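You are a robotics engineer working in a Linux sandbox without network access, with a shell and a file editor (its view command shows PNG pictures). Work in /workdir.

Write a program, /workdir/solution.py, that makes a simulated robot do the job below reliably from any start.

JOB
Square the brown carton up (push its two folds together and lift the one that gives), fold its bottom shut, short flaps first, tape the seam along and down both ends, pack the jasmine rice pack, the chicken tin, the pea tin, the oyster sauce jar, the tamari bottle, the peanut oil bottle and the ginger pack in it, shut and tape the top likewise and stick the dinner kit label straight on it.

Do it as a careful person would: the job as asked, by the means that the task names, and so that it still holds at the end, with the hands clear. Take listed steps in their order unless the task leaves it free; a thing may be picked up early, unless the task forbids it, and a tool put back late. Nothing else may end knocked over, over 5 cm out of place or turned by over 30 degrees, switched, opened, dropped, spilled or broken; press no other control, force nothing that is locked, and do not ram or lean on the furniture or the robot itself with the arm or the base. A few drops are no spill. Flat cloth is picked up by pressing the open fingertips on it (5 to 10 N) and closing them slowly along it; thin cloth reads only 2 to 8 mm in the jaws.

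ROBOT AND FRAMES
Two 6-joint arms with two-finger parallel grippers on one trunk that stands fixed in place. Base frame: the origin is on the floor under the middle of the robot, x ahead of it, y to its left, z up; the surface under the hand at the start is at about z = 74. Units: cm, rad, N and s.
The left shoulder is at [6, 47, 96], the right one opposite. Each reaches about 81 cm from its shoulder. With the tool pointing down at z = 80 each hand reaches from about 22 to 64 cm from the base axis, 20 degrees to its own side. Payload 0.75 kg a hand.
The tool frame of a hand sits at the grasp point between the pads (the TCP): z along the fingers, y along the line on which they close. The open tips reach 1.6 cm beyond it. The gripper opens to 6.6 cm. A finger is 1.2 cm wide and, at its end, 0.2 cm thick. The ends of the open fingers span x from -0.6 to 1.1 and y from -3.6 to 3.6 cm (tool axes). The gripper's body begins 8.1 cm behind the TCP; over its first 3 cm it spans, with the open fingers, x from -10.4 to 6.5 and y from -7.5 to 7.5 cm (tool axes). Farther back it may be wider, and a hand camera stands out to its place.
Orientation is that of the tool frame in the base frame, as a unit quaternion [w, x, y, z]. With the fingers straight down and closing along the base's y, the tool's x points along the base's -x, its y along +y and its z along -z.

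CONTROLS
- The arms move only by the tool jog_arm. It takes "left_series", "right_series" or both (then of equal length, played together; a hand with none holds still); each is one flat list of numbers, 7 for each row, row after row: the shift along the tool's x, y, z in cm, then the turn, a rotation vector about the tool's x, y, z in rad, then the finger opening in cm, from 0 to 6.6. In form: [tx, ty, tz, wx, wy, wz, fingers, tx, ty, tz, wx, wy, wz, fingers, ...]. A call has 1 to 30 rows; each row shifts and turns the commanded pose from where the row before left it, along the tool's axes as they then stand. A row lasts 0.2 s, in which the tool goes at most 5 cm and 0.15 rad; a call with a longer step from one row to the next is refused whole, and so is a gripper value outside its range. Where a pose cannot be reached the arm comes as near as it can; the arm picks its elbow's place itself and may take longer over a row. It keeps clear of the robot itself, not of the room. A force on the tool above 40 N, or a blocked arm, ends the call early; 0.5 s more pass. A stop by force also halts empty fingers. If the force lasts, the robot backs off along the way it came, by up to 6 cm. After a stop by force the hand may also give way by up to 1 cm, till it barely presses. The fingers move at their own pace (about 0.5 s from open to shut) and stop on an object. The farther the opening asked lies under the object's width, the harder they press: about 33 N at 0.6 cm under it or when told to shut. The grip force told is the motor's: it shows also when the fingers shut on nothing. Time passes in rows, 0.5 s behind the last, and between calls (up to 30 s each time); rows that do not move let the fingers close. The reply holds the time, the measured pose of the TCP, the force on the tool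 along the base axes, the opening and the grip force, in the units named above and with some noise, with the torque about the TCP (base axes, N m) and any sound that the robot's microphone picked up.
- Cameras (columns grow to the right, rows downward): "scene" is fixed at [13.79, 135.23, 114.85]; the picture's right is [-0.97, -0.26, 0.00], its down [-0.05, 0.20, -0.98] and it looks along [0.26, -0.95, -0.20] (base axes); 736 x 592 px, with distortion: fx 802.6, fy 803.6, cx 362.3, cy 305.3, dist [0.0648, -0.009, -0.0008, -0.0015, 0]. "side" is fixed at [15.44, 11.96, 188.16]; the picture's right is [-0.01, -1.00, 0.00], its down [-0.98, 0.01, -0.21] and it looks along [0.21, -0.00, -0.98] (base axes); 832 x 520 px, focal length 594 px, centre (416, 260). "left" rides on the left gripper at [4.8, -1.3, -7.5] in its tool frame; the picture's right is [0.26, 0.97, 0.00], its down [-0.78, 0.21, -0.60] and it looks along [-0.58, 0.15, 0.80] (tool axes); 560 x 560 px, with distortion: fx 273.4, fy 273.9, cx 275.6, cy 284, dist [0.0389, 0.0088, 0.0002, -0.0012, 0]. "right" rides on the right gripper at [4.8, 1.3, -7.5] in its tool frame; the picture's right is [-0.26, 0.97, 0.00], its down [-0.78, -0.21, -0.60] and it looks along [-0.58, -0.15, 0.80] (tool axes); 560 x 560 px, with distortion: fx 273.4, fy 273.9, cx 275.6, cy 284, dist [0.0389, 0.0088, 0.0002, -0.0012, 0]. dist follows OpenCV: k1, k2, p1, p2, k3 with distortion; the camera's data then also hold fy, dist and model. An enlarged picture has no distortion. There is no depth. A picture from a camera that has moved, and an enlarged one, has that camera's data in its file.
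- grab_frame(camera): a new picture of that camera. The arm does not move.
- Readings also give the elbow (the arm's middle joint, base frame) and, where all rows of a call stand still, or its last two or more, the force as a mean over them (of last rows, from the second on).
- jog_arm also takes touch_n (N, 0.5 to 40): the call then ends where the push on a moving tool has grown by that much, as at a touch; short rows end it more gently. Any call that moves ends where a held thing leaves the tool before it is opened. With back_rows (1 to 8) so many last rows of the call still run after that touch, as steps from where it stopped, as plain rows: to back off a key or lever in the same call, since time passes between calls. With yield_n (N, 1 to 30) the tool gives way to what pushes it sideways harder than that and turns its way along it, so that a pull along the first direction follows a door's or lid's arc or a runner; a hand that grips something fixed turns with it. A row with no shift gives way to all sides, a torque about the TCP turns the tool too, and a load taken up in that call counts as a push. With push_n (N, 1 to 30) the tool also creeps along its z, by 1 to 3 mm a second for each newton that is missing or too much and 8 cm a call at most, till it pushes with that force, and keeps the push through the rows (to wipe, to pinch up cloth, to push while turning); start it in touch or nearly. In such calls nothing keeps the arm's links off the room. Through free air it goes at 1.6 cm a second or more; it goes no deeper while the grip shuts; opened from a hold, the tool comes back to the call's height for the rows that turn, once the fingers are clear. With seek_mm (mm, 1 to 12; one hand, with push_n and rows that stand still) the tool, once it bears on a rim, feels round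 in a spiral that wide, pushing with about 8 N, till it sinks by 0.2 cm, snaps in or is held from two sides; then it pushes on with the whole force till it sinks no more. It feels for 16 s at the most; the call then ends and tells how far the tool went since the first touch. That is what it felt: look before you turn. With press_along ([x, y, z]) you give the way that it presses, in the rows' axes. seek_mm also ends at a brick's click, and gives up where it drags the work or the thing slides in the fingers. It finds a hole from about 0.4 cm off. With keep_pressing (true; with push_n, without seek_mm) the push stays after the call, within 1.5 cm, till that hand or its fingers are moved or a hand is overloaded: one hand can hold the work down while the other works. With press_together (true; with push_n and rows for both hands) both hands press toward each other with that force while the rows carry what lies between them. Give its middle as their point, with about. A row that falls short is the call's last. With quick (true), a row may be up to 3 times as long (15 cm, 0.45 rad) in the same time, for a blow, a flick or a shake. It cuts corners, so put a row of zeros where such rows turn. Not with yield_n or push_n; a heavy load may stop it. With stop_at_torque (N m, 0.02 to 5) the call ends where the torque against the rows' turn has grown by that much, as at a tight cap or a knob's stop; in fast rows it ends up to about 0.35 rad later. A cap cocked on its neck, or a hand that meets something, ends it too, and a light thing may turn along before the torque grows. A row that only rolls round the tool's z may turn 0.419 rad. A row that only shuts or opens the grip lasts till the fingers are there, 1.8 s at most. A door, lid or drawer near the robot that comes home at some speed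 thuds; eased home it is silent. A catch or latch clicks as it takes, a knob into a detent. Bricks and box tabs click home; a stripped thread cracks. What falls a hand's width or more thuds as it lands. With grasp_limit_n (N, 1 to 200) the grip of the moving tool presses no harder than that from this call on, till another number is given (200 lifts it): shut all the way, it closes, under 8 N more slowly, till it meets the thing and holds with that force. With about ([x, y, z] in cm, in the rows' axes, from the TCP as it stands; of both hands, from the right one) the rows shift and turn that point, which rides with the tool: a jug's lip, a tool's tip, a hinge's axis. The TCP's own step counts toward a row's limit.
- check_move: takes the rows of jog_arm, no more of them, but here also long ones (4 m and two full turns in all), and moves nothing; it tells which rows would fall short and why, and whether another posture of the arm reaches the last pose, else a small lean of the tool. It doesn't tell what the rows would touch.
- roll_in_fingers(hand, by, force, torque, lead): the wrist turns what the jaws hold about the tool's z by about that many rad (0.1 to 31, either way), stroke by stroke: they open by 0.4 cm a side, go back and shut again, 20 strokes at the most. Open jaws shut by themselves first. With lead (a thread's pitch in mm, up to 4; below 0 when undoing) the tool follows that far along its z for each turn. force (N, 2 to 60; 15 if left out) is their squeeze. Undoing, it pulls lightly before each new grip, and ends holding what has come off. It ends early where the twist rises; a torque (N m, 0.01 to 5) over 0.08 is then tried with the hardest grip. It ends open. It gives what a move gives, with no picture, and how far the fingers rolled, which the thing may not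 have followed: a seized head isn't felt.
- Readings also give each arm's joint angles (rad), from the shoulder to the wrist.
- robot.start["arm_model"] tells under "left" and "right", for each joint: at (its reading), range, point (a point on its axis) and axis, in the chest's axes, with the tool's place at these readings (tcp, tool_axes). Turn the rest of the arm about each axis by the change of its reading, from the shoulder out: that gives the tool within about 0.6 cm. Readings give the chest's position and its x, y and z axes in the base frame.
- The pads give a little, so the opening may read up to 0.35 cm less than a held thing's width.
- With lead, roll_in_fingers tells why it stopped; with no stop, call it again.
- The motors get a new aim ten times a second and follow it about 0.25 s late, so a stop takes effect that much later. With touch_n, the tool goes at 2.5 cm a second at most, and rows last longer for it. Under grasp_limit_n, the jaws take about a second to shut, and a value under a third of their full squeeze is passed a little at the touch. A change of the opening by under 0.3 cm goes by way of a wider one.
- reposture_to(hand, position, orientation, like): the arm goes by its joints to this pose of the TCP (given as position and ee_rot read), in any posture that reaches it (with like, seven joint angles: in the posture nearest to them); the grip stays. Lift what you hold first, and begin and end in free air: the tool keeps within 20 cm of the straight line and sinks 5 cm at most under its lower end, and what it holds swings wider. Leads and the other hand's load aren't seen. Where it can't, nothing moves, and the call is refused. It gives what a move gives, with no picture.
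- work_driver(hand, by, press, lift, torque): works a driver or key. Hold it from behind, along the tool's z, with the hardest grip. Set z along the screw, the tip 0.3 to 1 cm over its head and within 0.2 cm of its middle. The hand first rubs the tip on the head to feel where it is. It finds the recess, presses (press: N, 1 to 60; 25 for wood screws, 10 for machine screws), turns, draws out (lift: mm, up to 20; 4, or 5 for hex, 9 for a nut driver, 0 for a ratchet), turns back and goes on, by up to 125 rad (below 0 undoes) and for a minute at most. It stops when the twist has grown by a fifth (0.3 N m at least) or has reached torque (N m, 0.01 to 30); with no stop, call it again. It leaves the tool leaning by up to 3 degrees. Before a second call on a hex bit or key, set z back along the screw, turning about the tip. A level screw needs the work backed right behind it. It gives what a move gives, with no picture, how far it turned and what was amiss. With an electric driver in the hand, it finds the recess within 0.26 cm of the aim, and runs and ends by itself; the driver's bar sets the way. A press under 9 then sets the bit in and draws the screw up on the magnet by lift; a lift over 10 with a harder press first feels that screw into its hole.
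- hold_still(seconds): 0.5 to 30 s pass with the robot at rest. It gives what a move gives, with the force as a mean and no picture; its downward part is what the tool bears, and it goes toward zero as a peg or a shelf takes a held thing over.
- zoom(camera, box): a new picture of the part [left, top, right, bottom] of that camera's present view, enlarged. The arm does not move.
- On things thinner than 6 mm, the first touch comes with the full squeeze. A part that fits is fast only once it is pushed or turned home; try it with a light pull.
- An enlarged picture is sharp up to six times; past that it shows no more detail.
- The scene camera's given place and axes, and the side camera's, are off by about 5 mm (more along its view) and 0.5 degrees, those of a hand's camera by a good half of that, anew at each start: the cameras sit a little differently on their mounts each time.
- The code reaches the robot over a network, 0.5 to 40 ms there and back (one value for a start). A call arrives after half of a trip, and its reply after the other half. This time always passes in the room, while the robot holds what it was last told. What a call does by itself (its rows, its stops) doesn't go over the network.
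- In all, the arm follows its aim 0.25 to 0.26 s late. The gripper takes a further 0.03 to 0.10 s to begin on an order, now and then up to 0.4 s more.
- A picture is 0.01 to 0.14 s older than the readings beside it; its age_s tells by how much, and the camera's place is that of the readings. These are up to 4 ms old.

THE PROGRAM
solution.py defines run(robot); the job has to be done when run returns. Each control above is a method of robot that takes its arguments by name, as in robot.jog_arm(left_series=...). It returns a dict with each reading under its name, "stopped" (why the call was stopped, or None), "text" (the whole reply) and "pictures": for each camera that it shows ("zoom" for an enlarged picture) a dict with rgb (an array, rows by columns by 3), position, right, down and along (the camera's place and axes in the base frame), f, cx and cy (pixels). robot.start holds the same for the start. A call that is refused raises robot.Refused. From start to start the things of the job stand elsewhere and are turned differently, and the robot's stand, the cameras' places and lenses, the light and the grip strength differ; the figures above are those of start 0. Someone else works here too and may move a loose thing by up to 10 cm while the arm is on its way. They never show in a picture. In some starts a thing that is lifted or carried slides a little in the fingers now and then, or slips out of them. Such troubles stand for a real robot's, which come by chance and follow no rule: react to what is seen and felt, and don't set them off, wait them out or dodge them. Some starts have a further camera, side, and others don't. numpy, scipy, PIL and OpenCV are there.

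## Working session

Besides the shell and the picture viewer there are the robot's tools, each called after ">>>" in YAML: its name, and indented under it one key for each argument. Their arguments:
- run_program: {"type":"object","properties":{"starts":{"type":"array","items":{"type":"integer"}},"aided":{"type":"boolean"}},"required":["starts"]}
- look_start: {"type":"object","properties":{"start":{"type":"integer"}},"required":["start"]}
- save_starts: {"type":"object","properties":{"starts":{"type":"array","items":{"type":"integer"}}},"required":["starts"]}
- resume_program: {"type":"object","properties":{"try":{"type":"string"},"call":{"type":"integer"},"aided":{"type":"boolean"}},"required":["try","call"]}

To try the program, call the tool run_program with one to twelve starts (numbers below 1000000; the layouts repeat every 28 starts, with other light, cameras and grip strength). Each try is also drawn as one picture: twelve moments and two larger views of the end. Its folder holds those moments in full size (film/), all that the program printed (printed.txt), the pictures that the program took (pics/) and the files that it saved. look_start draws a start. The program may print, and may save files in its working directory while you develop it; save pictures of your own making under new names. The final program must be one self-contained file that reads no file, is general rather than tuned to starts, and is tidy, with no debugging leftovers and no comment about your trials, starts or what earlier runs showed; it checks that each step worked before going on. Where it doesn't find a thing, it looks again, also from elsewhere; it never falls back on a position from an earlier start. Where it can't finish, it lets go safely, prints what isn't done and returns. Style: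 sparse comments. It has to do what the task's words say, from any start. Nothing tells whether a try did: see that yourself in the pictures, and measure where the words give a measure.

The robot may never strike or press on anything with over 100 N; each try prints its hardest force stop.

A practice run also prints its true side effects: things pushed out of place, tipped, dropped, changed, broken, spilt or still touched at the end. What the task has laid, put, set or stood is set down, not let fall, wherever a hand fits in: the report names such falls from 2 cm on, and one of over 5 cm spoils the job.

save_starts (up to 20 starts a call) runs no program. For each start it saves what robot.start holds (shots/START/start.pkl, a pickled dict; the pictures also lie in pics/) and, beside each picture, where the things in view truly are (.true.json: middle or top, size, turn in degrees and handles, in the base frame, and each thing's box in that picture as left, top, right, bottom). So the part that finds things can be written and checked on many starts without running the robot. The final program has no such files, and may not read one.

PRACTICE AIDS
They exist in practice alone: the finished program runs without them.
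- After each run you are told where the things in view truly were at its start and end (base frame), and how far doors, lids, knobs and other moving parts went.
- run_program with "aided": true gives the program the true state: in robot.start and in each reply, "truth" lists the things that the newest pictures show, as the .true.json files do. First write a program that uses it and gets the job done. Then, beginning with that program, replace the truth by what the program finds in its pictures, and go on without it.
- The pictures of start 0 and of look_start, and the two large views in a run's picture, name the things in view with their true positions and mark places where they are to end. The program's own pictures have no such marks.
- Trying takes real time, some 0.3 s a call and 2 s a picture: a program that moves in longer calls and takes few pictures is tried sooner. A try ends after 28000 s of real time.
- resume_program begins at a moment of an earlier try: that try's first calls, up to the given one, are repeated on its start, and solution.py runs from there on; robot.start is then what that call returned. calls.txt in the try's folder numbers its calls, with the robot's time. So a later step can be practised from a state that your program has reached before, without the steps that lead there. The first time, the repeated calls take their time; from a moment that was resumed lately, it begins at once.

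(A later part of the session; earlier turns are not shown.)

```bash
cd /workdir; for d in runs/074_*; do echo -n "$d "; grep -E "  gun " $d/log.txt | sed -E 's/.*sup ([0-9.]+).*/\1/' | tr '\n' ' '; echo; done; python3 mont.py v/a.jpg 3 1 runs/074_start11/v_0213_gun.jpg runs/074_start14/v_0243_gun.jpg runs/074_start14/v_0334_gun.jpg runs/074_start15/v_0266_gun.jpg $(ls runs/074_start1/v_*gun.jpg | head -1) $(ls runs/074_start10/v_*gun.jpg | head -1); sed -n 150,241p src/d_vision.py; grep -n "def tape_shape" -A22 src/b_shapes.py
```

```text
runs/074_start1 0.60 0.73 0.69 0.68 0.68 0.48 0.72 0.65 
runs/074_start10 0.52 0.51 0.50 0.48 0.45 0.43 
runs/074_start11 0.47 0.40 
runs/074_start12 
runs/074_start13 0.38 0.45 0.44 0.37 0.52 0.49 0.52 0.38 0.43 0.45 0.33 0.44 0.41 
runs/074_start14 0.41 0.43 0.41 0.29 
runs/074_start15 0.42 0.45 0.39 
runs/074_start17 0.44 0.54 0.53 0.43 0.52 0.51 
runs/074_start19 0.73 0.70 0.60 0.62 0.69 0.67 0.57 0.58 0.61 0.59 0.62 0.51 
runs/074_start24 0.42 0.67 0.63 0.54 0.67 0.61 
runs/074_start25 0.48 0.69 0.63 0.32 0.65 0.60 0.30 0.54 0.50 0.28 0.56 0.50 
runs/074_start27 0.58 0.75 0.68 0.53 0.74 0.69 
                picture.place = placing(picture, values)
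        outlines = [Outline(picture, build(values), round(2.5 * blur)) for picture in pictures]
        peaks, steps = np.vstack([o.peaks for o in outlines]), outlines[0].steps
        slopes = []
        for other in values + 0.01 * np.diag(spread):
            parts = build(other)
            slopes.append(np.concatenate([o.moved(parts, placing and placing(o.picture, other)) for o in outlines]))
        J, change = 100 * np.array(slopes).T, np.zeros(len(guess))
        for width in np.geomspace(blur, finer, 10):
            pull = peaks * np.exp(-0.5 * ((steps - (J @ change)[:, None]) / width) ** 2)
            total = pull.sum(1)
            weighted = J.T * total / (total + 0.3) / (2 * width) ** 2
            change = np.linalg.solve(weighted @ J + np.eye(len(guess)), weighted @ (pull @ steps / (total + 1e-9)) - scaled)
        scaled += change
    return guess + scaled * spread, np.minimum(2 * total, 1).sum() / (len(total) + 5), len(total)


def likeness(pictures, parts, frames, count=150):
    """For each frame, how far the parts' colours fill their outline there and not its surroundings."""
    rng = np.random.default_rng(0)
    share = np.array([np.sort(part.half + 0.5)[1:].prod() for part in parts])
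    chosen = [parts[k] for k in rng.choice(len(parts), count, p=share / share.sum())]
    cloud = np.array([apply(part.frame, rng.uniform(-1, 1, 3) * (1.2 * part.half + 0.8)) for part in chosen])
    frames = np.array(frames)
    points = (cloud @ frames[:, :3, :3].swapaxes(1, 2) + frames[:, None, :3, 3]).reshape(-1, 3)
    colours = np.array([part.colour for part in parts] + [''])
    sums = np.zeros((4, len(points)))
    for picture in pictures:
        pixels = picture.project(points)
        seen = np.flatnonzero(picture.pick(picture.clear, pixels))
        if len(seen):
            eyes = np.einsum('fi,fij->fj', picture.place[:3, 3] - frames[:, :3, 3], frames[:, :3, :3])[seen // count]
            expected = colours[cast(parts, eyes, unit(cloud[seen % count] - eyes))[0]]
            hsv = picture.hsv(picture.pick(picture.rgb, pixels[seen]))
            fits = {colour: match(hsv, colour) for colour in set(colours) - {'', 'metal', 'white'}}
            sums[:, seen] += [sum(fits[c] * (expected == c) for c in fits), sum(expected == c for c in fits),
                              np.max(list(fits.values()), 0) * (expected == ''), expected == '']
    good, inside, stray, outside = sums.reshape(4, -1, count).sum(2)
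    return good / (inside + count / 10) - (stray + count / 30) / (outside + count / 10) * 0.7


def table_grid(step):
    return np.array([(x, y, TABLE) for x in np.arange(18, 84, step) for y in np.arange(-66, 66, step)])


def colour_map(pictures, points, colours, width=1):
    """The share of pixels in any of the colours around each point, as a mean over the pictures."""
    total, count = 0, 0.2
    for picture in pictures:
        pixels = picture.project(points)
        seen = picture.pick(picture.clear, pixels)
        size = max(1, round(width * picture.focal[0] / 80))
        image = cv2.blur(np.max([picture.shows(colour) for colour in colours], 0), (size, size))
        total, count = total + seen * picture.pick(image, pixels / 2), count + seen
    return total / count


def best_views(pictures, point, count=5):
    """The nearest pictures that show a point and what lies around it."""
    around = point + 3 * np.vstack([np.eye(3), -np.eye(3)])
    rated = [(p.sees(around).mean() ** 2 / norm(p.place[:3, 3] - point), p) for p in pictures]
    return [p for _, p in sorted(rated, key=lambda r: -r[0])[:count]]


def refine(pictures, shape, frame, blurs=(6, 2.5, 1.2)):
    """Fits a shape that lies on the table near a frame; returns its frame and how well it fits."""
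    def moved(v):
        return spot(*frame[:3, 3] + (v[0], v[1], 0), v[2]) @ pose(0, frame[:3, :3])

    values, support, _ = fit(pictures, lambda v: shape(moved(v)), (0, 0, 0), (1.5, 1.5, 15), blurs)
    return moved(values), support


def search(pictures, shape, yaws, allowed=lambda points: True):
    """Looks for a shape all over the table; returns its best frame and how well it fits."""
    parts = shape(np.eye(4))
    main = max(parts, key=lambda part: part.half.prod())
    size = main.half[:2].min()
    grid = table_grid(max(1, size / 4))
    colours = {part.colour for part in parts} - {'metal', 'white', 'sauce'}
    hint = np.prod([colour_map(pictures, grid + Z * main.frame[2, 3], [c], 2.5 * size) + 0.05 for c in colours], 0) * allowed(grid)
    cells = grid[np.argsort(-hint)[:min(300, 1200 // len(yaws))]]
    frames = [spot(*cell, yaw) @ pose(-main.frame[:3, 3] * (1, 1, 0)) for cell in cells for yaw in yaws]
    scores = likeness(pictures, parts, frames, 80)
    results = []
    while len(results) < 3:
        frame = frames[scores.argmax()]
        views = best_views(pictures, apply(frame, main.frame[:3, 3]))
        fitted, support = refine(views, shape, frame)
        results.append((fitted, support * likeness(views, parts, [fitted], 400)[0]))
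        scores[[d < 3 and a < 0.4 for d, a in (apart(frame, other) for other in frames)]] = -9
    return max(results, key=lambda r: r[1])
169:def tape_shape(T):
170-    """The tape on the gun, from the roll to the roller."""
171-    roller = T @ spot(14.1, -5, 0, -12)
172-    return [gun_shape(T)[0], drum(roller, 1.3, 0.5, 5.3, 'amber'), Part(roller, (-9, -1.3, 0.5), (0, 0, 5.3), 'amber')]
173-
174-
175-def label_shape(T):
176-    return [Part(T, (-5.7, -3.8, -0.02), (2.5, 3.8, 0.02), 'white'), Part(T, (2.5, -3.8, -0.02), (5.7, 3.8, 0.02), 'red')]
177-
178-
179-def feeder_shape(T):
180-    return label_shape(T @ shift(0, 0, 7.5)) + [Part(T, (-2.3, -5.9, 0), (8.6, 5.9, 7.2), 'black')]
181-
182-
183-SHAPES = {
184-    'jasmine rice pack': pack_shape(5.6, 4, 8.8, 'rust'),
185-    'chicken tin': round_shape((2.7, 5.75, 'yellow'), (2.7, 6, 'metal')),
186-    'pea tin': round_shape((2.7, 7.15, 'green'), (2.7, 7.4, 'metal')),
187-    'oyster sauce jar': round_shape((2.3, 3.8, 'blue'), (2.1, 5.1, 'sauce'), (2, 6.6, 'blue')),
188-    'tamari bottle': round_shape((2, 4.9, 'red'), (1.9, 6, 'sauce'), (1, 7.4, 'sauce'), (1.1, 9, 'red')),
189-    'peanut oil bottle': round_shape((1.8, 4.3, 'black'), (1.7, 5.3, 'amber'), (1, 6.4, 'amber'), (1.1, 8, 'black')),
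190-    'ginger pack': pack_shape(4.4, 3, 6, 'purple'),
191-    'tape gun': gun_shape,
```

View /workdir/v/a.jpg

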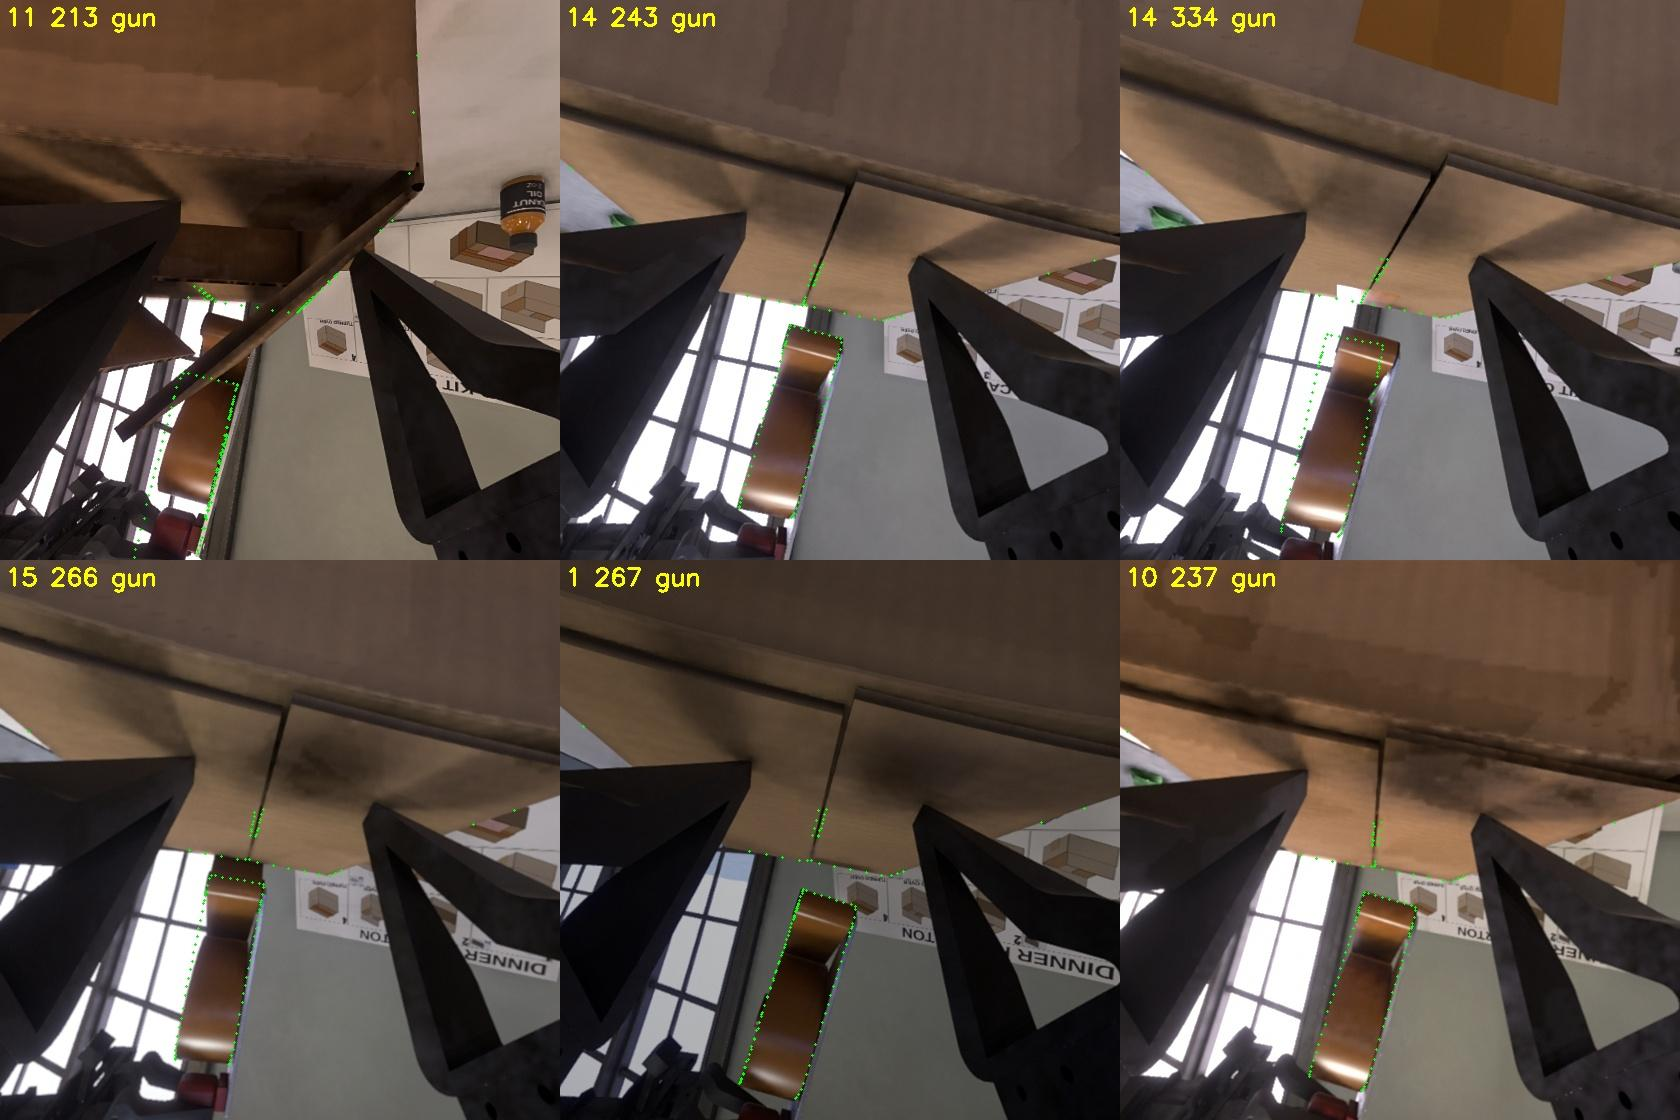

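```bash
cd /workdir; awk '$1>=150 && $1<=200 || /measure/' runs/074_start11/moves.txt | tail -42 | cut -c1-260; cat runs/074_start11/log.txt | head -40 | cut -c1-200
```

```text
143 225.5 stand_up:1397 measure:1072 look:971 | l (32.0,16.7,114.6) e(0.0,0.1,-0.3) F[-5, 5, -6] g6.58  S=37 C(41.1,4.5,87.7) y-127 t90
  measure 145 sup 0.78/155 at(40.9,-3.2) y54 S37 [4, -3, 2, 3] err(-0.5,0.4,0.5)1 |  S=37
150 233.3 square:1410 take_flap:1373 | l (34.8,-8.3,101.7) e(0.3,0.1,1.0) F[-10, 17, 2] g1.33  S=39 C(41.6,4.0,87.6) y-130 t90
151 234.2 square:1410 take_flap:1374 | l (34.8,-8.3,101.7) e(0.3,0.1,1.0) F[-8, 16, 4] g0.26  S=39 rb=2 C(41.6,4.0,87.6) y-129 t90
152 237.8 square:1411 bring:1403 | l (36.4,16.0,101.9) e(-0.9,-0.8,-0.1) F[-12, -3, -2] g0.42 | r (48.3,-9.6,100.5) e(0.3,0.1,-1.1) F[15, 14, -4] g0.48 S=135 bb=-6 fb=-2 lb=-3 rb=5 C(44.1,10.7,88.2) y125 t92
154 242.4 square:1413 bring:1403 | l (25.8,4.4,101.8) e(0.1,0.1,-0.2) F[-3, 7, 0] g0.27 | r (48.1,-2.9,101.6) e(0.1,-0.1,-0.0) F[-11, -8, -3] g0.23  S=89 lb=-3 rb=4 C(37.7,8.5,88.7) y-180 t91
155 244.2 square:1414 bring:1403 | l (32.1,8.6,101.7) e(-0.1,-0.0,-0.3) F[-8, 6, -3] g0.27 | r (46.1,-10.2,100.7) e(-0.0,0.0,-0.9) F[10, 6, -1] g0.23  S=88 lb=-2 C(44.3,5.1,88.2) y145 t90
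156 245.3 square:1417 bring:1403 | l (32.3,8.2,101.6) e(0.1,-0.4,1.4) F[6, -2, 21] g0.27 | r (46.3,-10.4,100.4) e(0.2,-0.1,0.5) F[5, -2, 10] g0.23  S=88 C(44.4,4.8,87.8) y146 t90
157 247.2 square:1418 | l (32.3,8.2,101.6) e(0.0,0.0,0.0) F[-5, 3, -2] g4.55  S=88 C(44.1,5.0,87.7) y145 t90
158 248.2 square:1418 | l (32.1,8.4,99.8) e(-0.0,-0.2,-0.4) F[5, -4, 25] g4.54  S=88 C(44.1,5.0,87.6) y145 t90
159 249.1 square:1419 | l (34.9,13.2,102.3) e(-0.2,0.6,-2.8) F[-1, 1, -6] g4.55  S=93 bb=-3 C(44.5,5.9,87.6) y141 t90
160 251.8 square:1420 measure:1072 look:971 | l (36.5,12.0,116.1) e(0.0,0.4,-2.6) F[1, 1, -5] g6.58  S=93 bb=-3 C(44.6,5.9,87.6) y141 t90
  measure 162 sup 0.78/265 at(39.3,-0.3) y-39 S92 [1, -2, 2, -3] err(-0.4,0.3,0.0)0 |  S=93 bb=-3
164 256.6 shut_bottom:1470 fold_short_flap:1436 | l (27.8,6.6,101.5) e(0.1,0.5,-2.7) F[2, -2, 4] g0.0  S=93 bb=-3 C(44.6,5.9,87.6) y141 t90
165 259.9 shut_bottom:1470 fold_short_flap:1437 | l (31.2,3.5,88.5) e(0.4,0.3,-1.9) F[12, -13, 5] g0.0  S=94 bb=-3 rb=158 C(43.5,6.4,87.6) y142 t90
167 272.5 shut_bottom:1470 fold_short_flap:1439 | l (33.3,2.6,101.4) e(-0.0,0.6,-2.8) F[-2, 0, -5] g0.0  S=90 bb=-3 rb=97 C(44.0,5.8,87.7) y143 t90
168 276.9 shut_bottom:1472 take_flap:1370 | l (38.5,11.4,101.5) e(-0.2,0.6,-3.3) F[-6, 8, -4] g4.52  S=90 bb=-3 rb=97 C(44.0,5.7,87.7) y143 t90
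169 278.2 shut_bottom:1472 take_flap:1373 | l (39.8,10.3,98.4) e(-0.1,0.3,-2.6) F[1, -2, 4] g4.52  S=90 bb=-3 rb=97 C(44.0,5.7,87.7) y143 t90
170 279.1 shut_bottom:1472 take_flap:1374 | l (39.7,10.3,98.3) e(-0.1,0.3,-2.7) F[0, -1, 5] g0.28  S=92 bb=-4 rb=97 C(44.5,6.1,87.7) y140 t90
171 280.4 shut_bottom:1474 | r (45.9,-9.9,99.9) e(-0.2,0.3,0.0) F[4, 2, 2] g3.96  S=88 bb=-2 rb=97 C(44.5,6.1,87.6) y140 t90
172 281.4 shut_bottom:1475 | r (43.6,-13.7,103.6) e(0.0,0.0,-0.5) F[8, 7, 0] g3.95  S=88 rb=97 C(44.5,6.1,87.6) y140 t90
173 287.8 shut_bottom:1476 fold_short_flap:1436 | r (50.8,-6.7,104.5) e(-0.1,0.1,0.2) F[-9, -8, -4] g0.01  S=88 rb=97 C(44.5,6.1,87.6) y140 t90
174 291.3 shut_bottom:1476 fold_short_flap:1437 | r (47.7,-3.4,91.2) e(-0.7,0.8,0.8) F[-12, -5, 2] g0.01  S=92 lb=147 rb=97 C(44.6,6.2,87.6) y140 t90
176 303.9 shut_bottom:1476 fold_short_flap:1439 | r (45.1,-2.3,103.5) e(-0.2,0.3,-0.8) F[10, 10, 3] g0.01  S=92 lb=91 rb=97 C(44.7,6.2,87.6) y140 t90
177 304.8 shut_bottom:1477 | l (39.8,10.5,97.9) e(-0.1,0.5,-3.1) F[-5, 4, -2] g3.96  S=92 lb=91 rb=97 C(44.7,6.2,87.6) y140 t90
178 305.8 shut_bottom:1478 | l (38.7,11.5,102.0) e(-0.1,0.6,-2.7) F[-1, 1, -6] g3.96  S=92 lb=91 rb=97 C(44.7,6.2,87.6) y140 t90
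180 313.5 shut_bottom:1479 | l (33.7,42.5,104.6) e(-0.2,0.5,-3.0) F[-1, -1, -1] g6.56  S=92 lb=91 rb=97 C(44.7,6.2,87.6) y140 t90
181 316.0 shut_bottom:1480 measure:1072 look:971 | r (34.6,-6.8,111.0) e(0.2,0.1,-0.3) F[0, 1, -5] g6.56  S=92 lb=91 rb=97 C(44.7,6.2,87.6) y140 t90
  measure 183 sup 0.79/174 at(39.4,0.1) y-39 S92 [88, -1, 92, 0] err(-0.3,0.3,0.0)1 |  S=92 lb=91 rb=97
184 320.1 shut_bottom:1487 | l (45.6,12.7,98.6) e(-0.3,0.5,-2.5) F[-15, 6, -3] g6.56  S=92 ft=2 lb=91 rb=97 C(44.7,6.2,87.6) y140 t90
185 323.5 shut_bottom:1487 | r (29.3,-8.5,101.3) e(-0.0,0.2,-0.2) F[0, -1, 4] g6.56  S=92 lb=91 rb=97 C(44.7,6.2,87.6) y140 t90
186 324.2 shut_bottom:1488 | l (44.7,11.5,97.1) e(-0.3,0.4,-3.0) F[16, -8, 0] g6.56 | r (30.3,-7.3,100.5) e(-0.0,0.2,-0.0) F[-4, -7, 0] g6.56  S=92 lb=91 rb=97 C(44.7,6.2,87.6) y140 t90
187 326.6 shut_bottom:1489 | l (40.6,5.9,94.7) e(0.5,0.7,0.1) F[8, 4, 23] g6.62 | r (35.1,-1.3,95.5) e(-0.0,0.3,0.5) F[-8, -10, 4] g6.55 S=89 bb=85 fb=90 lb=91 rb=97 C(43.8,4.6,87.6) y142 t90
188 328.5 shut_bottom:1490 | r (40.6,-5.8,95.0) e(-0.4,0.5,0.0) F[3, 10, 4] g6.53 S=92 bb=89 fb=90 lb=91 rb=97 C(43.5,4.2,87.5) y142 t90
189 329.8 shut_bottom:1491 hold_seam:1454 | l (40.9,10.7,101.5) e(-0.2,0.5,-3.2) F[-2, 1, -5] g6.55 S=90 bb=90 fb=49 lb=91 rb=97 C(43.9,4.1,87.7) y143 t90
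190 334.0 shut_bottom:1491 hold_seam:1456 straddle_seam:1446 | l (35.6,6.8,101.3) e(-0.2,0.5,-2.8) F[7, -9, 1] g6.55 S=90 bb=90 fb=49 lb=91 rb=97 C(43.9,4.1,87.7) y143 t90
191 335.7 shut_bottom:1491 hold_seam:1456 straddle_seam:1447 | l (34.7,4.7,94.8) e(0.5,0.3,-0.1) F[-2, 6, 23] g6.62 S=88 bb=89 fb=49 lb=91 rb=97 C(43.2,2.7,87.6) y147 t90
192 336.8 shut_bottom:1491 hold_seam:1456 straddle_seam:1448 | l (34.5,4.6,94.6) e(0.4,0.2,-0.3) F[1, 2, 34] g6.57 P9+19.9 S=88 bb=89 fb=49 lb=91 rb=97 C(43.1,2.6,87.5) y147 t90
193 338.1 shut_bottom:1491 hold_seam:1458 | r (39.0,-16.2,102.4) e(0.0,0.1,-0.6) F[6, 6, 0] g6.59 S=88 bb=52 fb=49 lb=91 rb=97 C(43.1,2.5,87.5) y147 t90
195 342.0 tape:1743 run_gun:1683 measure:1072 look:971 | r (42.5,-21.4,100.0) e(0.1,0.1,-0.1) F[-7, -1, 0] g6.59 S=88 bb=52 fb=49 lb=91 rb=97 C(43.0,2.4,87.5) y147 t89
198 346.6 tape:1743 run_gun:1683 measure:1072 look:971 | r (43.8,-12.1,108.5) e(-0.1,0.0,0.0) F[-9, -5, -4] g6.59 S=88 bb=52 fb=49 lb=91 rb=97 C(42.9,2.3,87.5) y147 t89
  measure 200 sup 0.70/219 at(38.2,-3.9) y-32 S88 [90, 90, 90, 90] err(-0.1,0.5,0.1)1 | S=88 bb=52 fb=49 lb=91 rb=97
  calibrate sup 0.96 (-0.5,-0.2,0.7,2.5,0.9,-4.0) (0.7,0.2,-0.3,0.2,-0.5,-0.5) at(44.5,-4.6) y91 S2 [0, 0, 0, 0] err(-0.3,0.4,-0.0)1
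# m1 call 73 t 118 real 315 find everything
  front 26.0 edge 49.5 jasm(-0.8,0.4)3 chic(-0.7,0.5) pea (-0.7,0.2) oyst(-0.4,0.2) tama(-0.6,0.3) pean(-0.4,0.5) ging(-0.5,0.1)0 tape(-0.2,0.3)1 labe(-0.0,0.8)1
  placed 88 (39.6,45.5) pea (-0.8,0.3)
  placed 102 (48.6,45.5) oyst(-0.7,0.3)
# m2 call 103 t 152 real 449 make room
  measure 106 sup 0.97/158 at(44.5,-4.6) y91 S2 [0, 0, 0, 0] err(-0.3,0.3,-0.0)1 | 
  measure 115 sup 0.95/99 at(46.0,6.3) y91 S2 [0, 0, 0, 0] err(-0.4,0.3,-0.0)1 |  S=2
# m3 call 116 t 172 real 494 lay the carton ready
  measure 133 sup 0.45/135 at(46.3,3.9) y93 S31 [0, 0, 0, 0] err(-0.3,0.3,-0.0)1 |  S=31
# m4 call 134 t 201 real 578 open the carton
  measure 145 sup 0.78/155 at(40.9,-3.2) y54 S37 [4, -3, 2, 3] err(-0.5,0.4,0.5)1 |  S=37
# m5 call 146 t 228 real 660 stand it up
   -- 157 {'left hand out of reach, approached as far as the arm can': "row 1 (row 1: the arm can't take that pose from this posture; short by 0.0 cm and 0.052 rad)"}
  measure 162 sup 0.78/265 at(39.3,-0.3) y-39 S92 [1, -2, 2, -3] err(-0.4,0.3,0.0)0 |  S=93 bb=-3
# m6 call 163 t 254 real 754 square it
  measure 183 sup 0.79/174 at(39.4,0.1) y-39 S92 [88, -1, 92, 0] err(-0.3,0.3,0.0)1 |  S=92 lb=91 rb=97
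# m7 call 194 t 339 real 1292 fold the bottom
  measure 200 sup 0.70/219 at(38.2,-3.9) y-32 S88 [90, 90, 90, 90] err(-0.1,0.5,0.1)1 | S=88 bb=52 fb=49 lb=91 rb=97
  gun 213 (-3.7,0.1,0.1) (2.7,-3.6,0.8) sup 0.47  R(9.5,1.1,8.4)T(11.6,2.2,3.4)t96
  gun 216 (-3.7,0.1,0.1) (2.7,-3.6,0.8) sup 0.40  R(9.1,-0.6,3.9)T(12.8,0.3,-1.5)t92
FAIL 7 tape the bottom Trouble('the roller of the tape gun is not to be seen') [('attempt', 1872), ('tape', 1743), ('run_gun', 1691), ('gauge_gun', 1619), ('require', 21)]
```

```bash
cd /workdir; tail -42 runs/074_start12/moves.txt | cut -c1-260; cat runs/074_start12/log.txt | tail -22 | cut -c1-200
```

```text
  measure 208 sup 0.44/139 at(41.9,-7.7) y51 S39 [2, -6, -5, -1] err(-0.2,0.5,0.0)1 |  S=40
# m5 call 209 t 316 real 991 stand it up
210 318.6 square:1410 take_flap:1370 | l (33.2,-7.5,105.6) e(0.0,0.0,0.0) F[-7, 11, -4] g3.41  S=40 C(42.0,-0.1,88.0) y-130 t88
211 320.1 square:1410 take_flap:1373 | l (33.6,-11.6,101.5) e(0.1,0.1,-0.0) F[-8, 13, -3] g3.41  S=40 C(42.0,-0.1,88.0) y-130 t88
212 320.9 square:1410 take_flap:1373 | l (34.1,-11.6,101.6) e(-0.0,0.0,0.0) F[-9, 14, -4] g1.41  S=40 C(41.9,-0.1,88.0) y-130 t88
213 321.8 square:1410 take_flap:1373 | l (34.3,-12.5,100.8) e(0.1,-0.0,0.1) F[-10, 15, -2] g1.41  S=40 C(42.0,-0.2,87.9) y-130 t88
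214 322.7 square:1410 take_flap:1374 | l (34.1,-12.6,100.8) e(-0.1,-0.1,0.1) F[-5, 8, 0] g0.29  S=39 rb=-3 C(42.2,-0.3,87.9) y-130 t88
215 326.3 square:1411 bring:1403 | l (36.1,11.7,101.8) e(-1.3,-1.2,-0.2) F[-11, -6, -3] g0.41 | r (48.1,-13.0,100.9) e(0.1,0.6,-0.7) F[14, 16, -2] g0.44 S=135 bb=-10 fb=-6 lb=-3 rb=3 C(44.0,6.7,89.2) y125 t90
217 330.9 square:1413 bring:1403 | l (25.8,0.4,101.6) e(0.1,0.1,-0.4) F[-4, 9, -2] g0.25 | r (48.1,-6.7,101.3) e(0.1,-0.0,-0.3) F[-12, -7, -3] g0.23  S=91 bb=-2 lb=-3 rb=2 C(37.8,4.5,89.4) y178 t91
218 332.9 square:1414 bring:1403 | l (32.8,8.7,101.7) e(0.1,0.1,-0.3) F[-8, 5, -4] g0.25 | r (46.6,-10.1,101.1) e(0.0,0.2,-0.6) F[10, 7, 0] g0.25  S=91 bb=-2 lb=-2 C(45.5,5.3,89.3) y143 t91
219 334.0 square:1417 bring:1403 | l (32.9,8.5,100.5) e(0.2,-0.1,0.3) F[7, -3, 12] g0.25 | r (46.7,-10.2,100.2) e(0.1,0.0,0.4) F[3, 1, 11] g0.23  S=90 bb=-2 lb=-2 C(45.8,5.1,88.3) y143 t92
220 335.4 square:1418 | l (32.9,8.6,100.4) e(0.2,0.0,0.2) F[-1, -1, 7] g4.45  S=86 bb=-2 C(47.1,4.1,88.1) y142 t91
221 336.4 square:1419 | l (35.5,12.6,104.7) e(-0.1,-0.0,-0.5) F[-1, 0, -5] g4.5  S=88 bb=-2 C(45.8,4.9,88.1) y144 t92
222 339.1 square:1420 measure:1072 look:971 | l (37.0,11.4,118.5) e(0.1,-0.2,-0.3) F[0, 1, -5] g6.61  S=88 bb=-2 C(45.8,4.9,88.1) y144 t92
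  measure 224 sup 0.69/247 at(40.3,-0.8) y-36 S89 [-3, 2, 2, -7] err(-0.5,0.8,-0.5)-0 |  S=88 bb=-2
# m6 call 225 t 341 real 1160 square it
226 344.0 shut_bottom:1470 fold_short_flap:1436 | l (28.6,5.2,104.0) e(0.1,-0.0,-0.2) F[2, -2, 3] g0.0  S=88 bb=-2 C(45.8,4.9,88.1) y144 t92
227 347.3 shut_bottom:1470 fold_short_flap:1437 | l (31.7,2.2,90.1) e(0.2,-0.1,-0.4) F[10, -12, 0] g0.0  S=89 bb=-2 rb=153 C(45.4,5.1,88.1) y145 t92
229 359.9 shut_bottom:1470 fold_short_flap:1439 | l (34.2,1.0,103.7) e(0.1,0.0,-0.6) F[-2, 0, -5] g0.0  S=89 bb=-2 rb=93 C(45.4,5.1,88.1) y145 t92
230 364.3 shut_bottom:1472 take_flap:1370 | l (39.4,9.7,104.5) e(0.1,-0.0,-0.3) F[2, -2, 4] g4.47  S=88 bb=-2 rb=93 C(45.4,5.1,88.1) y145 t92
231 365.6 shut_bottom:1472 take_flap:1373 | l (40.4,8.8,100.7) e(-0.0,-0.1,-0.3) F[1, -2, 4] g4.47  S=88 bb=-2 rb=93 C(45.4,5.1,88.1) y145 t92
232 366.6 shut_bottom:1472 take_flap:1374 | l (40.4,8.9,100.7) e(-0.0,-0.1,-0.3) F[0, 0, 4] g0.25  S=89 bb=-2 rb=93 C(45.4,5.1,88.1) y144 t92
233 367.5 shut_bottom:1474 | r (46.7,-10.1,99.6) e(0.1,0.1,-0.2) F[1, 0, 5] g4.06  S=88 bb=-2 rb=93 C(45.4,5.0,88.0) y143 t91
234 368.4 shut_bottom:1475 | r (44.4,-13.7,103.7) e(0.3,-0.1,-0.4) F[7, 5, -1] g4.03  S=88 rb=93 C(45.4,5.0,88.0) y143 t91
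235 374.8 shut_bottom:1476 fold_short_flap:1436 | r (52.5,-7.0,104.3) e(0.2,-0.1,0.1) F[-11, -10, -6] g0.0  S=88 rb=93 C(45.4,5.1,87.8) y143 t91
236 378.4 shut_bottom:1476 fold_short_flap:1437 | r (50.4,-3.8,94.6) e(0.6,0.6,4.2) F[-11, -10, 17] g0.0  S=88 lb=61 rb=93 C(45.6,5.4,87.6) y144 t90
238 391.0 shut_bottom:1476 fold_short_flap:1439 | r (46.9,-2.6,103.7) e(0.2,0.1,-0.6) F[9, 11, 3] g0.0  S=88 lb=34 rb=93 C(45.4,5.1,87.6) y143 t90
239 391.9 shut_bottom:1477 | l (40.5,8.9,100.3) e(0.0,-0.0,-0.7) F[2, -3, 4] g4.05  S=88 lb=34 rb=93 C(45.4,5.1,87.6) y143 t90
240 392.8 shut_bottom:1478 | l (39.4,9.7,104.4) e(0.1,-0.0,-0.4) F[0, 1, -5] g4.05  S=88 lb=34 rb=93 C(45.4,5.1,87.6) y143 t90
242 400.3 shut_bottom:1479 | l (33.8,42.0,107.4) e(-0.1,-0.0,-0.2) F[-1, -1, 1] g6.59  S=88 lb=34 rb=93 C(45.4,5.1,87.6) y143 t90
243 402.9 shut_bottom:1480 measure:1072 look:971 | r (35.6,-7.4,111.1) e(0.2,0.0,-0.2) F[2, 2, -4] g6.57  S=88 lb=34 rb=93 C(45.4,5.1,87.6) y143 t90
  measure 245 sup 0.65/174 at(39.5,-0.4) y-36 S88 [88, 2, 98, -1] err(-0.8,1.0,0.0)1 |  S=88 lb=34 rb=93
246 407.0 shut_bottom:1487 | l (45.5,12.0,101.0) e(-0.2,0.1,-0.1) F[-14, 6, -4] g6.59  S=88 lb=34 rb=93 C(45.4,5.1,87.6) y143 t90
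247 410.2 shut_bottom:1487 | r (29.8,-9.4,101.0) e(0.2,-0.0,-0.4) F[0, 1, 3] g6.57  S=88 lb=34 rb=93 C(45.4,5.1,87.6) y143 t90
248 411.0 shut_bottom:1488 | l (44.8,10.6,99.1) e(0.1,-0.0,-1.0) F[14, -7, 2] g6.59 | r (30.6,-8.1,100.2) e(0.1,0.0,-0.3) F[-5, -6, -1] g6.57  S=88 lb=34 rb=93 C(45.4,5.1,87.6) y143 t90
   !! 249 stopped in row 8 (right hand): the force on the tool passed its limit at 40 N (the readings are from after the stop); the commanded pose is now the measured one
249 413.0 shut_bottom:1489 | l (46.7,11.7,97.2) e(0.0,0.0,0.0) F[-10, 9, -3] g6.58 | r (34.1,-3.2,100.0) e(0.0,0.0,0.0) F[3, 5, 4] g6.56  S=88 bb=4 lb=34 rb=93 C(47.4,8.1,87.6) y144 t90
   !! 250 stopped in row 6 (left hand): the arm was blocked (hand on something outside); the commanded pose is now the measured one
250 414.6 shut_bottom:1489 | l (47.0,11.4,98.1) e(0.0,0.0,0.0) F[-10, 8, -4] g6.58 | r (34.0,-3.2,99.8) e(0.0,0.0,0.0) F[0, 0, 2] g6.56  S=88 bb=4 lb=34 rb=93 C(47.4,7.9,87.6) y144 t90
   !! 251 stopped in row 8 (left hand): the arm was blocked (hand on something outside); the commanded pose is now the measured one
251 416.7 shut_bottom:1489 | l (46.8,11.3,97.8) e(0.0,0.0,0.0) F[-8, 7, -4] g6.58 | r (33.9,-3.4,99.7) e(0.0,0.0,0.0) F[2, 4, 4] g6.56  S=88 bb=4 lb=34 rb=93 C(47.2,7.8,87.6) y144 t90
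FAIL 6 fold the bottom Trouble('a hand is held up') [('attempt', 1872), ('shut_bottom', 1489), ('both', 665), ('move', 661), ('follow', 645)]
  placed 90 (35.1,41.0) jasm(-1.1,0.4)0
  placed 104 (48.6,41.0) chic(-1.2,0.6)
  placed 118 (35.1,33.6) oyst(-0.8,0.5)
  placed 132 (42.5,41.0) tama(-1.3,0.8)
  placed 146 (53.0,35.0) ging(-1.1,0.8)1
# m2 call 147 t 207 real 551 make room
  measure 150 sup 0.91/148 at(45.3,-6.4) y111 S2 [0, 0, 0, 0] err(-0.7,0.7,-0.0)1 | 
  measure 159 sup 0.94/100 at(45.9,-4.4) y91 S2 [0, 0, 0, 0] err(-0.7,0.8,-0.0)1 |  S=2
# m3 call 160 t 227 real 598 lay the carton ready
  measure 177 sup 0.89/116 at(45.7,-4.1) y91 S3 [0, 0, 0, 0] err(-0.6,0.7,-0.0)0 |  S=2
  RETRY 177 the carton did not open [('open_up', 1362)]
  measure 196 sup 0.53/127 at(45.6,-6.6) y93 S32 [0, 0, 0, 0] err(-0.6,0.7,-0.0)1 |  S=31
# m4 call 197 t 292 real 827 open the carton
  measure 208 sup 0.44/139 at(41.9,-7.7) y51 S39 [2, -6, -5, -1] err(-0.2,0.5,0.0)1 |  S=40
# m5 call 209 t 316 real 991 stand it up
  measure 224 sup 0.69/247 at(40.3,-0.8) y-36 S89 [-3, 2, 2, -7] err(-0.5,0.8,-0.5)-0 |  S=88 bb=-2
# m6 call 225 t 341 real 1160 square it
  measure 245 sup 0.65/174 at(39.5,-0.4) y-36 S88 [88, 2, 98, -1] err(-0.8,1.0,0.0)1 |  S=88 lb=34 rb=93
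   !! 249 stopped in row 8 (right hand): the force on the tool passed its limit at 40 N (the readings are from after the stop); the commanded pose is now the measured one
   !! 250 stopped in row 6 (left hand): the arm was blocked (hand on something outside); the commanded pose is now the measured one
   !! 251 stopped in row 8 (left hand): the arm was blocked (hand on something outside); the commanded pose is now the measured one
FAIL 6 fold the bottom Trouble('a hand is held up') [('attempt', 1872), ('shut_bottom', 1489), ('both', 665), ('move', 661), ('follow', 645)]
```

```bash
cd /workdir; cat src/e_cell.py; grep -n "class Carton" -A62 src/b_shapes.py; grep -h "out of reach" runs/0[67]*/log.txt | sed -E 's/.*(left|right) hand out.*: "/\1 /' | cut -c1-200 | head -20
```

```text
# ---- Looking ----

# Likely sizes of the joints' offsets, of their give under weight and of the camera mount's errors.
ERROR_SPREAD = [1, 1, 1, 2, 2, 4] + [1e-3, 0.1, 0.2, 0.5, 0.5, 1e-3] + [0.3] * 6
OVERVIEW = (((40, 36, 120), (62, 34)), ((24, 38, 116), (34, 36)), ((30, 20, 118), (42, 14)), ((42, 22, 114), (64, 14)))
FOUND = 0.1


def gaze(arm, eye, target, camera):
    return pose(eye, aim(target - eye, camera) @ rot(0.25 * Y)) @ pose(-MOUNT[arm.side][:3, 3])


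def step_at(profile):
    """The index at which a profile rises from low to high."""
    return np.argmin(np.cumsum(profile - np.mean(np.quantile(profile, (0.03, 0.8)))))


class Cell(Hands):
    """The robot with what it knows of the table."""

    def __init__(self, robot):
        super().__init__(robot)
        *self.groceries, self.gun, self.feeder = self.things = [Thing(name) for name in SHAPES]
        self.carton, self.unseen = None, [UNSEEN]
        self.front, self.edge = 18, 66
        self.bed = self.bottom_site = self.top_site = self.gun_rest = None

    def loose(self, *without):
        return [part for thing in self.things + [self.carton] if thing and thing not in without for part in thing.parts()]

    def obstacles(self, arm):
        return super().obstacles(arm) + OUTSKIRTS + self.unseen + self.loose(arm.held)

    def picture(self, arm):
        self.wait(0.5)
        other = self.other(arm)
        data = self.robot.grab_frame(camera=arm.side)['pictures'][arm.side]
        return Picture(data, arm, arm_parts(other.side, other.q, other.gap))

    def viewpoints(self, arm, target, distances):
        for azimuth, tilt, roll, distance in itertools.product(range(0, 360, 30), (8, 25, 40, 55), range(10, 360, 45), distances):
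            T = gaze(arm, target - distance * lean(tilt, heading(azimuth)), target, heading(roll))
            for q in postures(arm.side, T)[:1]:
                if ease(q) > 0.2 and q[4] > 0.35 and abs(q[3]) < 1.4 and abs(q[5]) < 2.2 and abs(q[0]) < 1.4:
                    yield q

    def look(self, arm, points, distances=(28, 36, 44), unlike=(), screen=(), facing=Z):
        """Takes a picture from where the points are well seen past a screen, and from a new side."""
        def merit(q):
            place = chain(arm.side, q)[0] @ MOUNT[arm.side]
            eye, (x, y, z) = place[:3, 3], apply(inv(place), points).T
            seen = (np.abs(x) < 0.9 * z) & (np.abs(y + 0.4 * z) < 0.5 * z) & (cast(hiding, eye, unit(points - eye))[1] > norm(points - eye))
            novelty = min([0.6] + [norm(unit(eye - target) - unit(p.place[:3, 3] - target)) for p in unlike])
            return seen.mean() + novelty + min(0.6, unit(eye - target) @ facing) - 0.04 * np.abs(q - arm.q).sum() - 0.004 * norm(eye - target)

        target, obstacles = points.mean(0), self.obstacles(arm)
        hiding = self.other(arm).parts(self.other(arm).q) + list(screen)
        arm.grip = arm.grip if arm.held else OPEN
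        for q in sorted(self.viewpoints(arm, target, distances), key=merit, reverse=True):
            if clearance(arm.parts(q), obstacles) > 3:
                arm.travel(q)
                return self.picture(arm)
        raise Trouble(f'the {arm.side} hand gets no view of {target.round()}')

    def overview(self, arm):
        pictures = []
        for eye, (x, y) in OVERVIEW:
            eye = vec(*eye) * (1, arm.sign, 1)
            arm.travel(arm.solve(gaze(arm, eye, vec(x, y * arm.sign, TABLE), SHOULDER[arm.side] - eye)))
            pictures.append(self.picture(arm))
        arm.park()
        return pictures

    def tour(self, arm, target):
        """Pictures of a place from postures that differ as much as they can."""
        obstacles = self.obstacles(arm)
        options = np.array([q for q in self.viewpoints(arm, target, (36, 46)) if clearance(arm.parts(q), obstacles) > 3])
        require(len(options), f'the {arm.side} hand gets no view of the carton')
        chosen, pictures = [arm.q], []
        for _ in range(7):
            chosen.append(options[np.min([norm((options - q) * (2, 1.5, 1.5, 1, 1, 0.7)) for q in chosen], 0).argmax()])
        for q in sorted(chosen[1:], key=lambda q: q[5]):
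            arm.travel(q)
            pictures.append(self.picture(arm))
        arm.park()
        return pictures

    def calibrate(self):
        """Finds the flat carton, and the arms' errors from the way it looks from many postures."""
        def errors(arm, values):
            return values[:18] if arm is self.left else values[18:36]

        pictures = self.overview(self.left) + self.overview(self.right)
        bed, _ = search(pictures, lambda T: [Part(T, (-13.5, -27, 0), (13.5, 11, 1), 'brown')], range(-48, 49, 12),
                        lambda points: (np.abs(points[:, 0] - 42) < 13) & (np.abs(points[:, 1]) < 31))
        for arm in self.arms:
            pictures += self.tour(arm, apply(bed, (0, -8, 0)))
        values, support, _ = fit(pictures, lambda v: Carton.lying(*v[36:]).parts(), [0] * 36 + [*bed[:2, 3], bearing(bed[:3, 0])],
                                 2 * ERROR_SPREAD + [3, 3, 5], (16, 8, 4, 2, 1.2), lambda p, v: p.placed(errors(p.arm, v)))
        require(support > 0.6, 'the flat carton is not clearly seen')
        self.carton = Carton.lying(*values[36:])
        for arm in self.arms:
            arm.q = arm.q - arm.offset(arm.q) + arm.offset(arm.q, errors(arm, values))
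            arm.errors = errors(arm, values)
        for picture in pictures:
            picture.place = picture.placed(picture.arm.errors)
        return pictures

    def find_edges(self, pictures):
        xs, ys = np.arange(17, 45, 0.5), np.arange(70, 15, -0.5)
        rows = np.array([[(x, y, TABLE) for y in range(-44, 30, 2)] for x in xs])
        columns = np.array([[(x, y, TABLE) for x in range(33, 70)] for y in ys])
        self.front, self.edge = (line[step_at(np.quantile(colour_map(pictures, grid, ['white'], 0), 0.7, 1))]
                                 for line, grid in ((xs, rows), (ys, columns)))

    def locate(self, thing, pictures):
        def allowed(points):
            return (points[:, 0] > self.front) & (points[:, 1] < self.edge + 1)

        frame, quality = search(pictures, thing.shape, thing.yaws, allowed)
        for side in thing.sides if thing in self.groceries and thing.frame is not None else []:
            other, rating = search(pictures, lambda T: thing.shape(T @ side), thing.fallen_yaws, allowed)
            if 0.85 * rating > quality:
                frame, quality = other @ side, 0.85 * rating
        if quality > FOUND:
            thing.frame, thing.lost = frame, False
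        return quality > FOUND

    def find(self, thing, arms, pictures=()):
        """Looks for a thing where it last was, then all over the table."""
        pictures = list(pictures)
        places = [vec(x, y, TABLE + 3) for y in (48, 25, 0, -25, -45) for x in (62, 38)][::1 if thing in self.groceries else -1]
        for place in ([] if thing.frame is None else 2 * [thing.frame[:3, 3] + 3 * Z]) + 2 * places:
            arm = min(arms, key=lambda arm: norm(SHOULDER[arm.side] - place))
            if norm(SHOULDER[arm.side] - place) < 85:
                around = place + [9 * heading(a) for a in range(0, 360, 60)]
                pictures.append(self.look(arm, around, unlike=pictures, screen=self.carton.parts()))
                if len(pictures) > 1 and self.locate(thing, pictures):
                    return
        raise Trouble(f'the {thing.name} is not to be seen')

    def sight(self, thing, arm):
        """Checks a thing's place from where the hand is; returns how far off it was."""
        before = thing.frame
        frame, support = refine([self.picture(arm)], thing.shape, before, (12, 5, 2))
        if support < 0.27:
            self.find(thing, [arm])
            return np.inf
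        thing.frame = frame
        return np.dot(apart(before, frame), (1, 0 if thing.round and not thing.fallen else 5))

    def measure(self, arm, corner=2, flaps=6):
        """Measures the carton anew, given how far its corners and upper flaps may have turned."""
        def changed(v):
            if abs(carton.frame[2, 2]) < 0.5:
                return Carton.lying(*carton.bed[:2, 3] + v[:2], carton.yaw - 90 + v[2], carton.corner + v[3])
            return Carton(shift(*v[:2], 0) @ carton.frame @ turn(Z, v[2]), carton.corner + v[3], carton.upper + v[4:], carton.lower)

        carton, pictures, guess = self.carton, [], np.zeros(8)
        for _ in range(3):
            points = np.array([part.frame[:3, 3] for part in changed(guess).parts()])
            pictures.append(self.look(arm, points.mean(0) + 1.4 * (points - points.mean(0)), (34, 42, 50), pictures))
            if len(pictures) > 1:
                shifts = [vec(x, y, a, *guess[3:]) for x in range(-12, 13, 2) for y in range(-12, 13, 2) for a in range(-30, 31, 10)]
                parts = [part.moved(inv(carton.frame)) for part in carton.parts()]
                guess = shifts[likeness(pictures, parts, [changed(v).frame for v in shifts], 300).argmax()]
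            fits = [fit(pictures, lambda v: changed(v).parts(), guess - flatter * np.eye(8)[3], [2, 2, 6, corner] + 4 * [flaps], (14, 7, 3, 1.5))
                    for flatter in np.arange(0, 3.6 * corner, 14)]
            values, support, _ = max(fits, key=lambda result: result[1])
            if support > 0.5:
                carton.become(changed(values))
                return
        raise Trouble('the carton does not look as it should')


def survey(cell):
    for arm in cell.arms:
        arm.park()
    pictures = cell.calibrate()
    cell.find_edges(pictures)
    for thing in cell.things:
        if not cell.locate(thing, pictures):
            cell.find(thing, cell.arms, pictures)
    cell.unseen = []
    choose_sites(cell)
106:class Carton:
107-    """The frame lies in the middle of the walls, x along the long ones, z toward the upper flaps."""
108-
109-    def __init__(self, frame, corner=90.0, upper=(0, 0, 0, 0), lower=0.0):
110-        self.frame, self.corner, self.upper, self.lower = frame, corner, vec(*upper), lower
111-
112-    @staticmethod
113-    def lying(x, y, yaw, corner=2.0):
114-        middle = pose((0, -8 * cos(corner), BOARD + 8 * sin(corner)), np.column_stack([Y, -Z, -X]))
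115-        return Carton(spot(x, y, TABLE, yaw) @ middle, corner)
116-
117-    def become(self, other):
118-        vars(self).update(vars(other))
119-
120-    @property
121-    def top(self):
122-        return self.frame @ shift(0, 0, 5.6)
123-
124-    @property
125-    def yaw(self):
126-        return bearing(self.frame[:3, 0])
127-
128-    @property
129-    def bed(self):
130-        """The spot on the table under the lowest wall while the carton lies."""
131-        return spot(*self.wall(LEFT)[:2, 3], TABLE, self.yaw - 90)
132-
133-    def wall(self, k):
134-        """The middle of a wall, x pointing out."""
135-        short = spot(11, 0, 0, self.corner - 90)
136-        long = spot(8 * cos(self.corner), 8 * sin(self.corner), 0, 90)
137-        return self.frame @ turn(Z, 180 * (k // 2)) @ (long if k % 2 else short) @ shift(BOARD / 2, 0, 0)
138-
139-    def flap(self, k, angle, end=1):
140-        """The middle of a flap's crease, z along the flap when it is folded in by the angle."""
141-        return self.wall(k) @ turn(X, 90 - 90 * end) @ shift(0, 0, 5.6 if k % 2 else 5.25) @ turn(Y, -angle)
142-
143-    def parts(self):
144-        parts, t = [], BOARD / 2
145-        for k in range(4):
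146-            w, h = (11, 5.6) if k % 2 else (8, 5.25)
147-            parts.append(Part(self.wall(k), (-t, -w, -h), (t, w, h), 'brown'))
148-            for frame in (self.flap(k, self.upper[k]), self.flap(k, self.lower, -1)):
149-                parts.append(Part(frame, (-t, 0.3 - w, 0), (t, w - 0.3, 7.97), 'brown'))
150-        return parts
151-
152-
153-def pack_shape(length, width, height, colour):
154-    return lambda T: [Part(T, (-length / 2, -width / 2, 0), (length / 2, width / 2, height), colour)]
155-
156-
157-def round_shape(*bands):
158-    """Bands of (radius, top, colour) from the foot up."""
159-    bottoms = [0] + [top for _, top, _ in bands]
160-    return lambda T: [drum(T, radius, bottom, top, colour) for bottom, (radius, top, colour) in zip(bottoms, bands)]
161-
162-
163-def gun_shape(T):
164-    roll = T @ shift(4.15, 1.1, 0)
165-    return [drum(roll, 5.25, 0.5, 5.2, 'amber'), drum(roll, 3.6, 5.2, 5.3, 'red'),
166-            Part(T, (-15.35, -2.7, 1.6), (-2, -0.7, 4.2), 'red'), drum(T @ shift(14.1, -5, 0), 1.25, 0.3, 5.5, 'black')]
167-
168-
right row 14 (row 14: the arm can't take that pose from this posture; short by 1.1 cm and 0.07 rad)"}
FAIL 4 stand it up Trouble('right hand out of reach, approached as far as the arm can') [('stand_up', 1299), ('reach', 551), ('travel', 545), ('play', 596), ('require', 21)]
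right row 4 (row 4: the arm can't take that pose from this posture; short by 2.9 cm and 0.017 rad)"}
FAIL 7 tape the bottom Trouble('right hand out of reach, approached as far as the arm can') [('slide', 489), ('move', 486), ('move', 621), ('play', 605), ('require', 20)]
right row 4 (row 4: the arm can't take that pose from this posture; short by 3.2 cm and 0.017 rad)"}
FAIL 7 tape the bottom Trouble('right hand out of reach, approached as far as the arm can') [('slide', 489), ('move', 486), ('move', 621), ('play', 605), ('require', 20)]
left row 17 (row 17: the arm can't take that pose from this posture; short by 1.8 cm and 0.087 rad)"}
  RETRY 371 left hand out of reach, approached as far as the arm can [('<lambda>', 1739), ('pack', 1195), ('pick', 1105)]
left row 9 (row 9: the arm can't take that pose from this posture; short by 1.5 cm and 0.07 rad)"}
FAIL 19 tape the top Trouble('left hand out of reach, approached as far as the arm can') [('tape', 1646), ('reach', 571), ('travel', 565), ('play', 617), ('require', 21)]
right row 17 (row 17: the arm can't take that pose from this posture; short by 1.2 cm and 0.07 rad)"}
FAIL 19 tape the top Trouble('right hand out of reach, approached as far as the arm can') [('measure', 1043), ('look', 943), ('travel', 565), ('play', 617), ('require', 21)]
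  RETRY 439 the ginger pack stands out of reach [('<lambda>', 1802), ('pack', 1219)]
  RETRY 444 the ginger pack stands out of reach [('<lambda>', 1802), ('pack', 1219)]
  RETRY 449 the ginger pack stands out of reach [('<lambda>', 1802), ('pack', 1219)]
  RETRY 454 the ginger pack stands out of reach [('<lambda>', 1802), ('pack', 1219)]
FAIL 17 pack the ginger pack Trouble('the ginger pack stands out of reach') [('attempt', 1839), ('<lambda>', 1802), ('pack', 1219)]
left row 15 (row 15: the arm can't take that pose from this posture; short by 1.2 cm and 0.07 rad)"}
left row 1 (row 1: the arm can't take that pose from this posture; short by 0.0 cm and 0.052 rad)"}
left row 23 (row 23: the arm can't take that pose from this posture; short by 1.2 cm and 0.07 rad)"}
```

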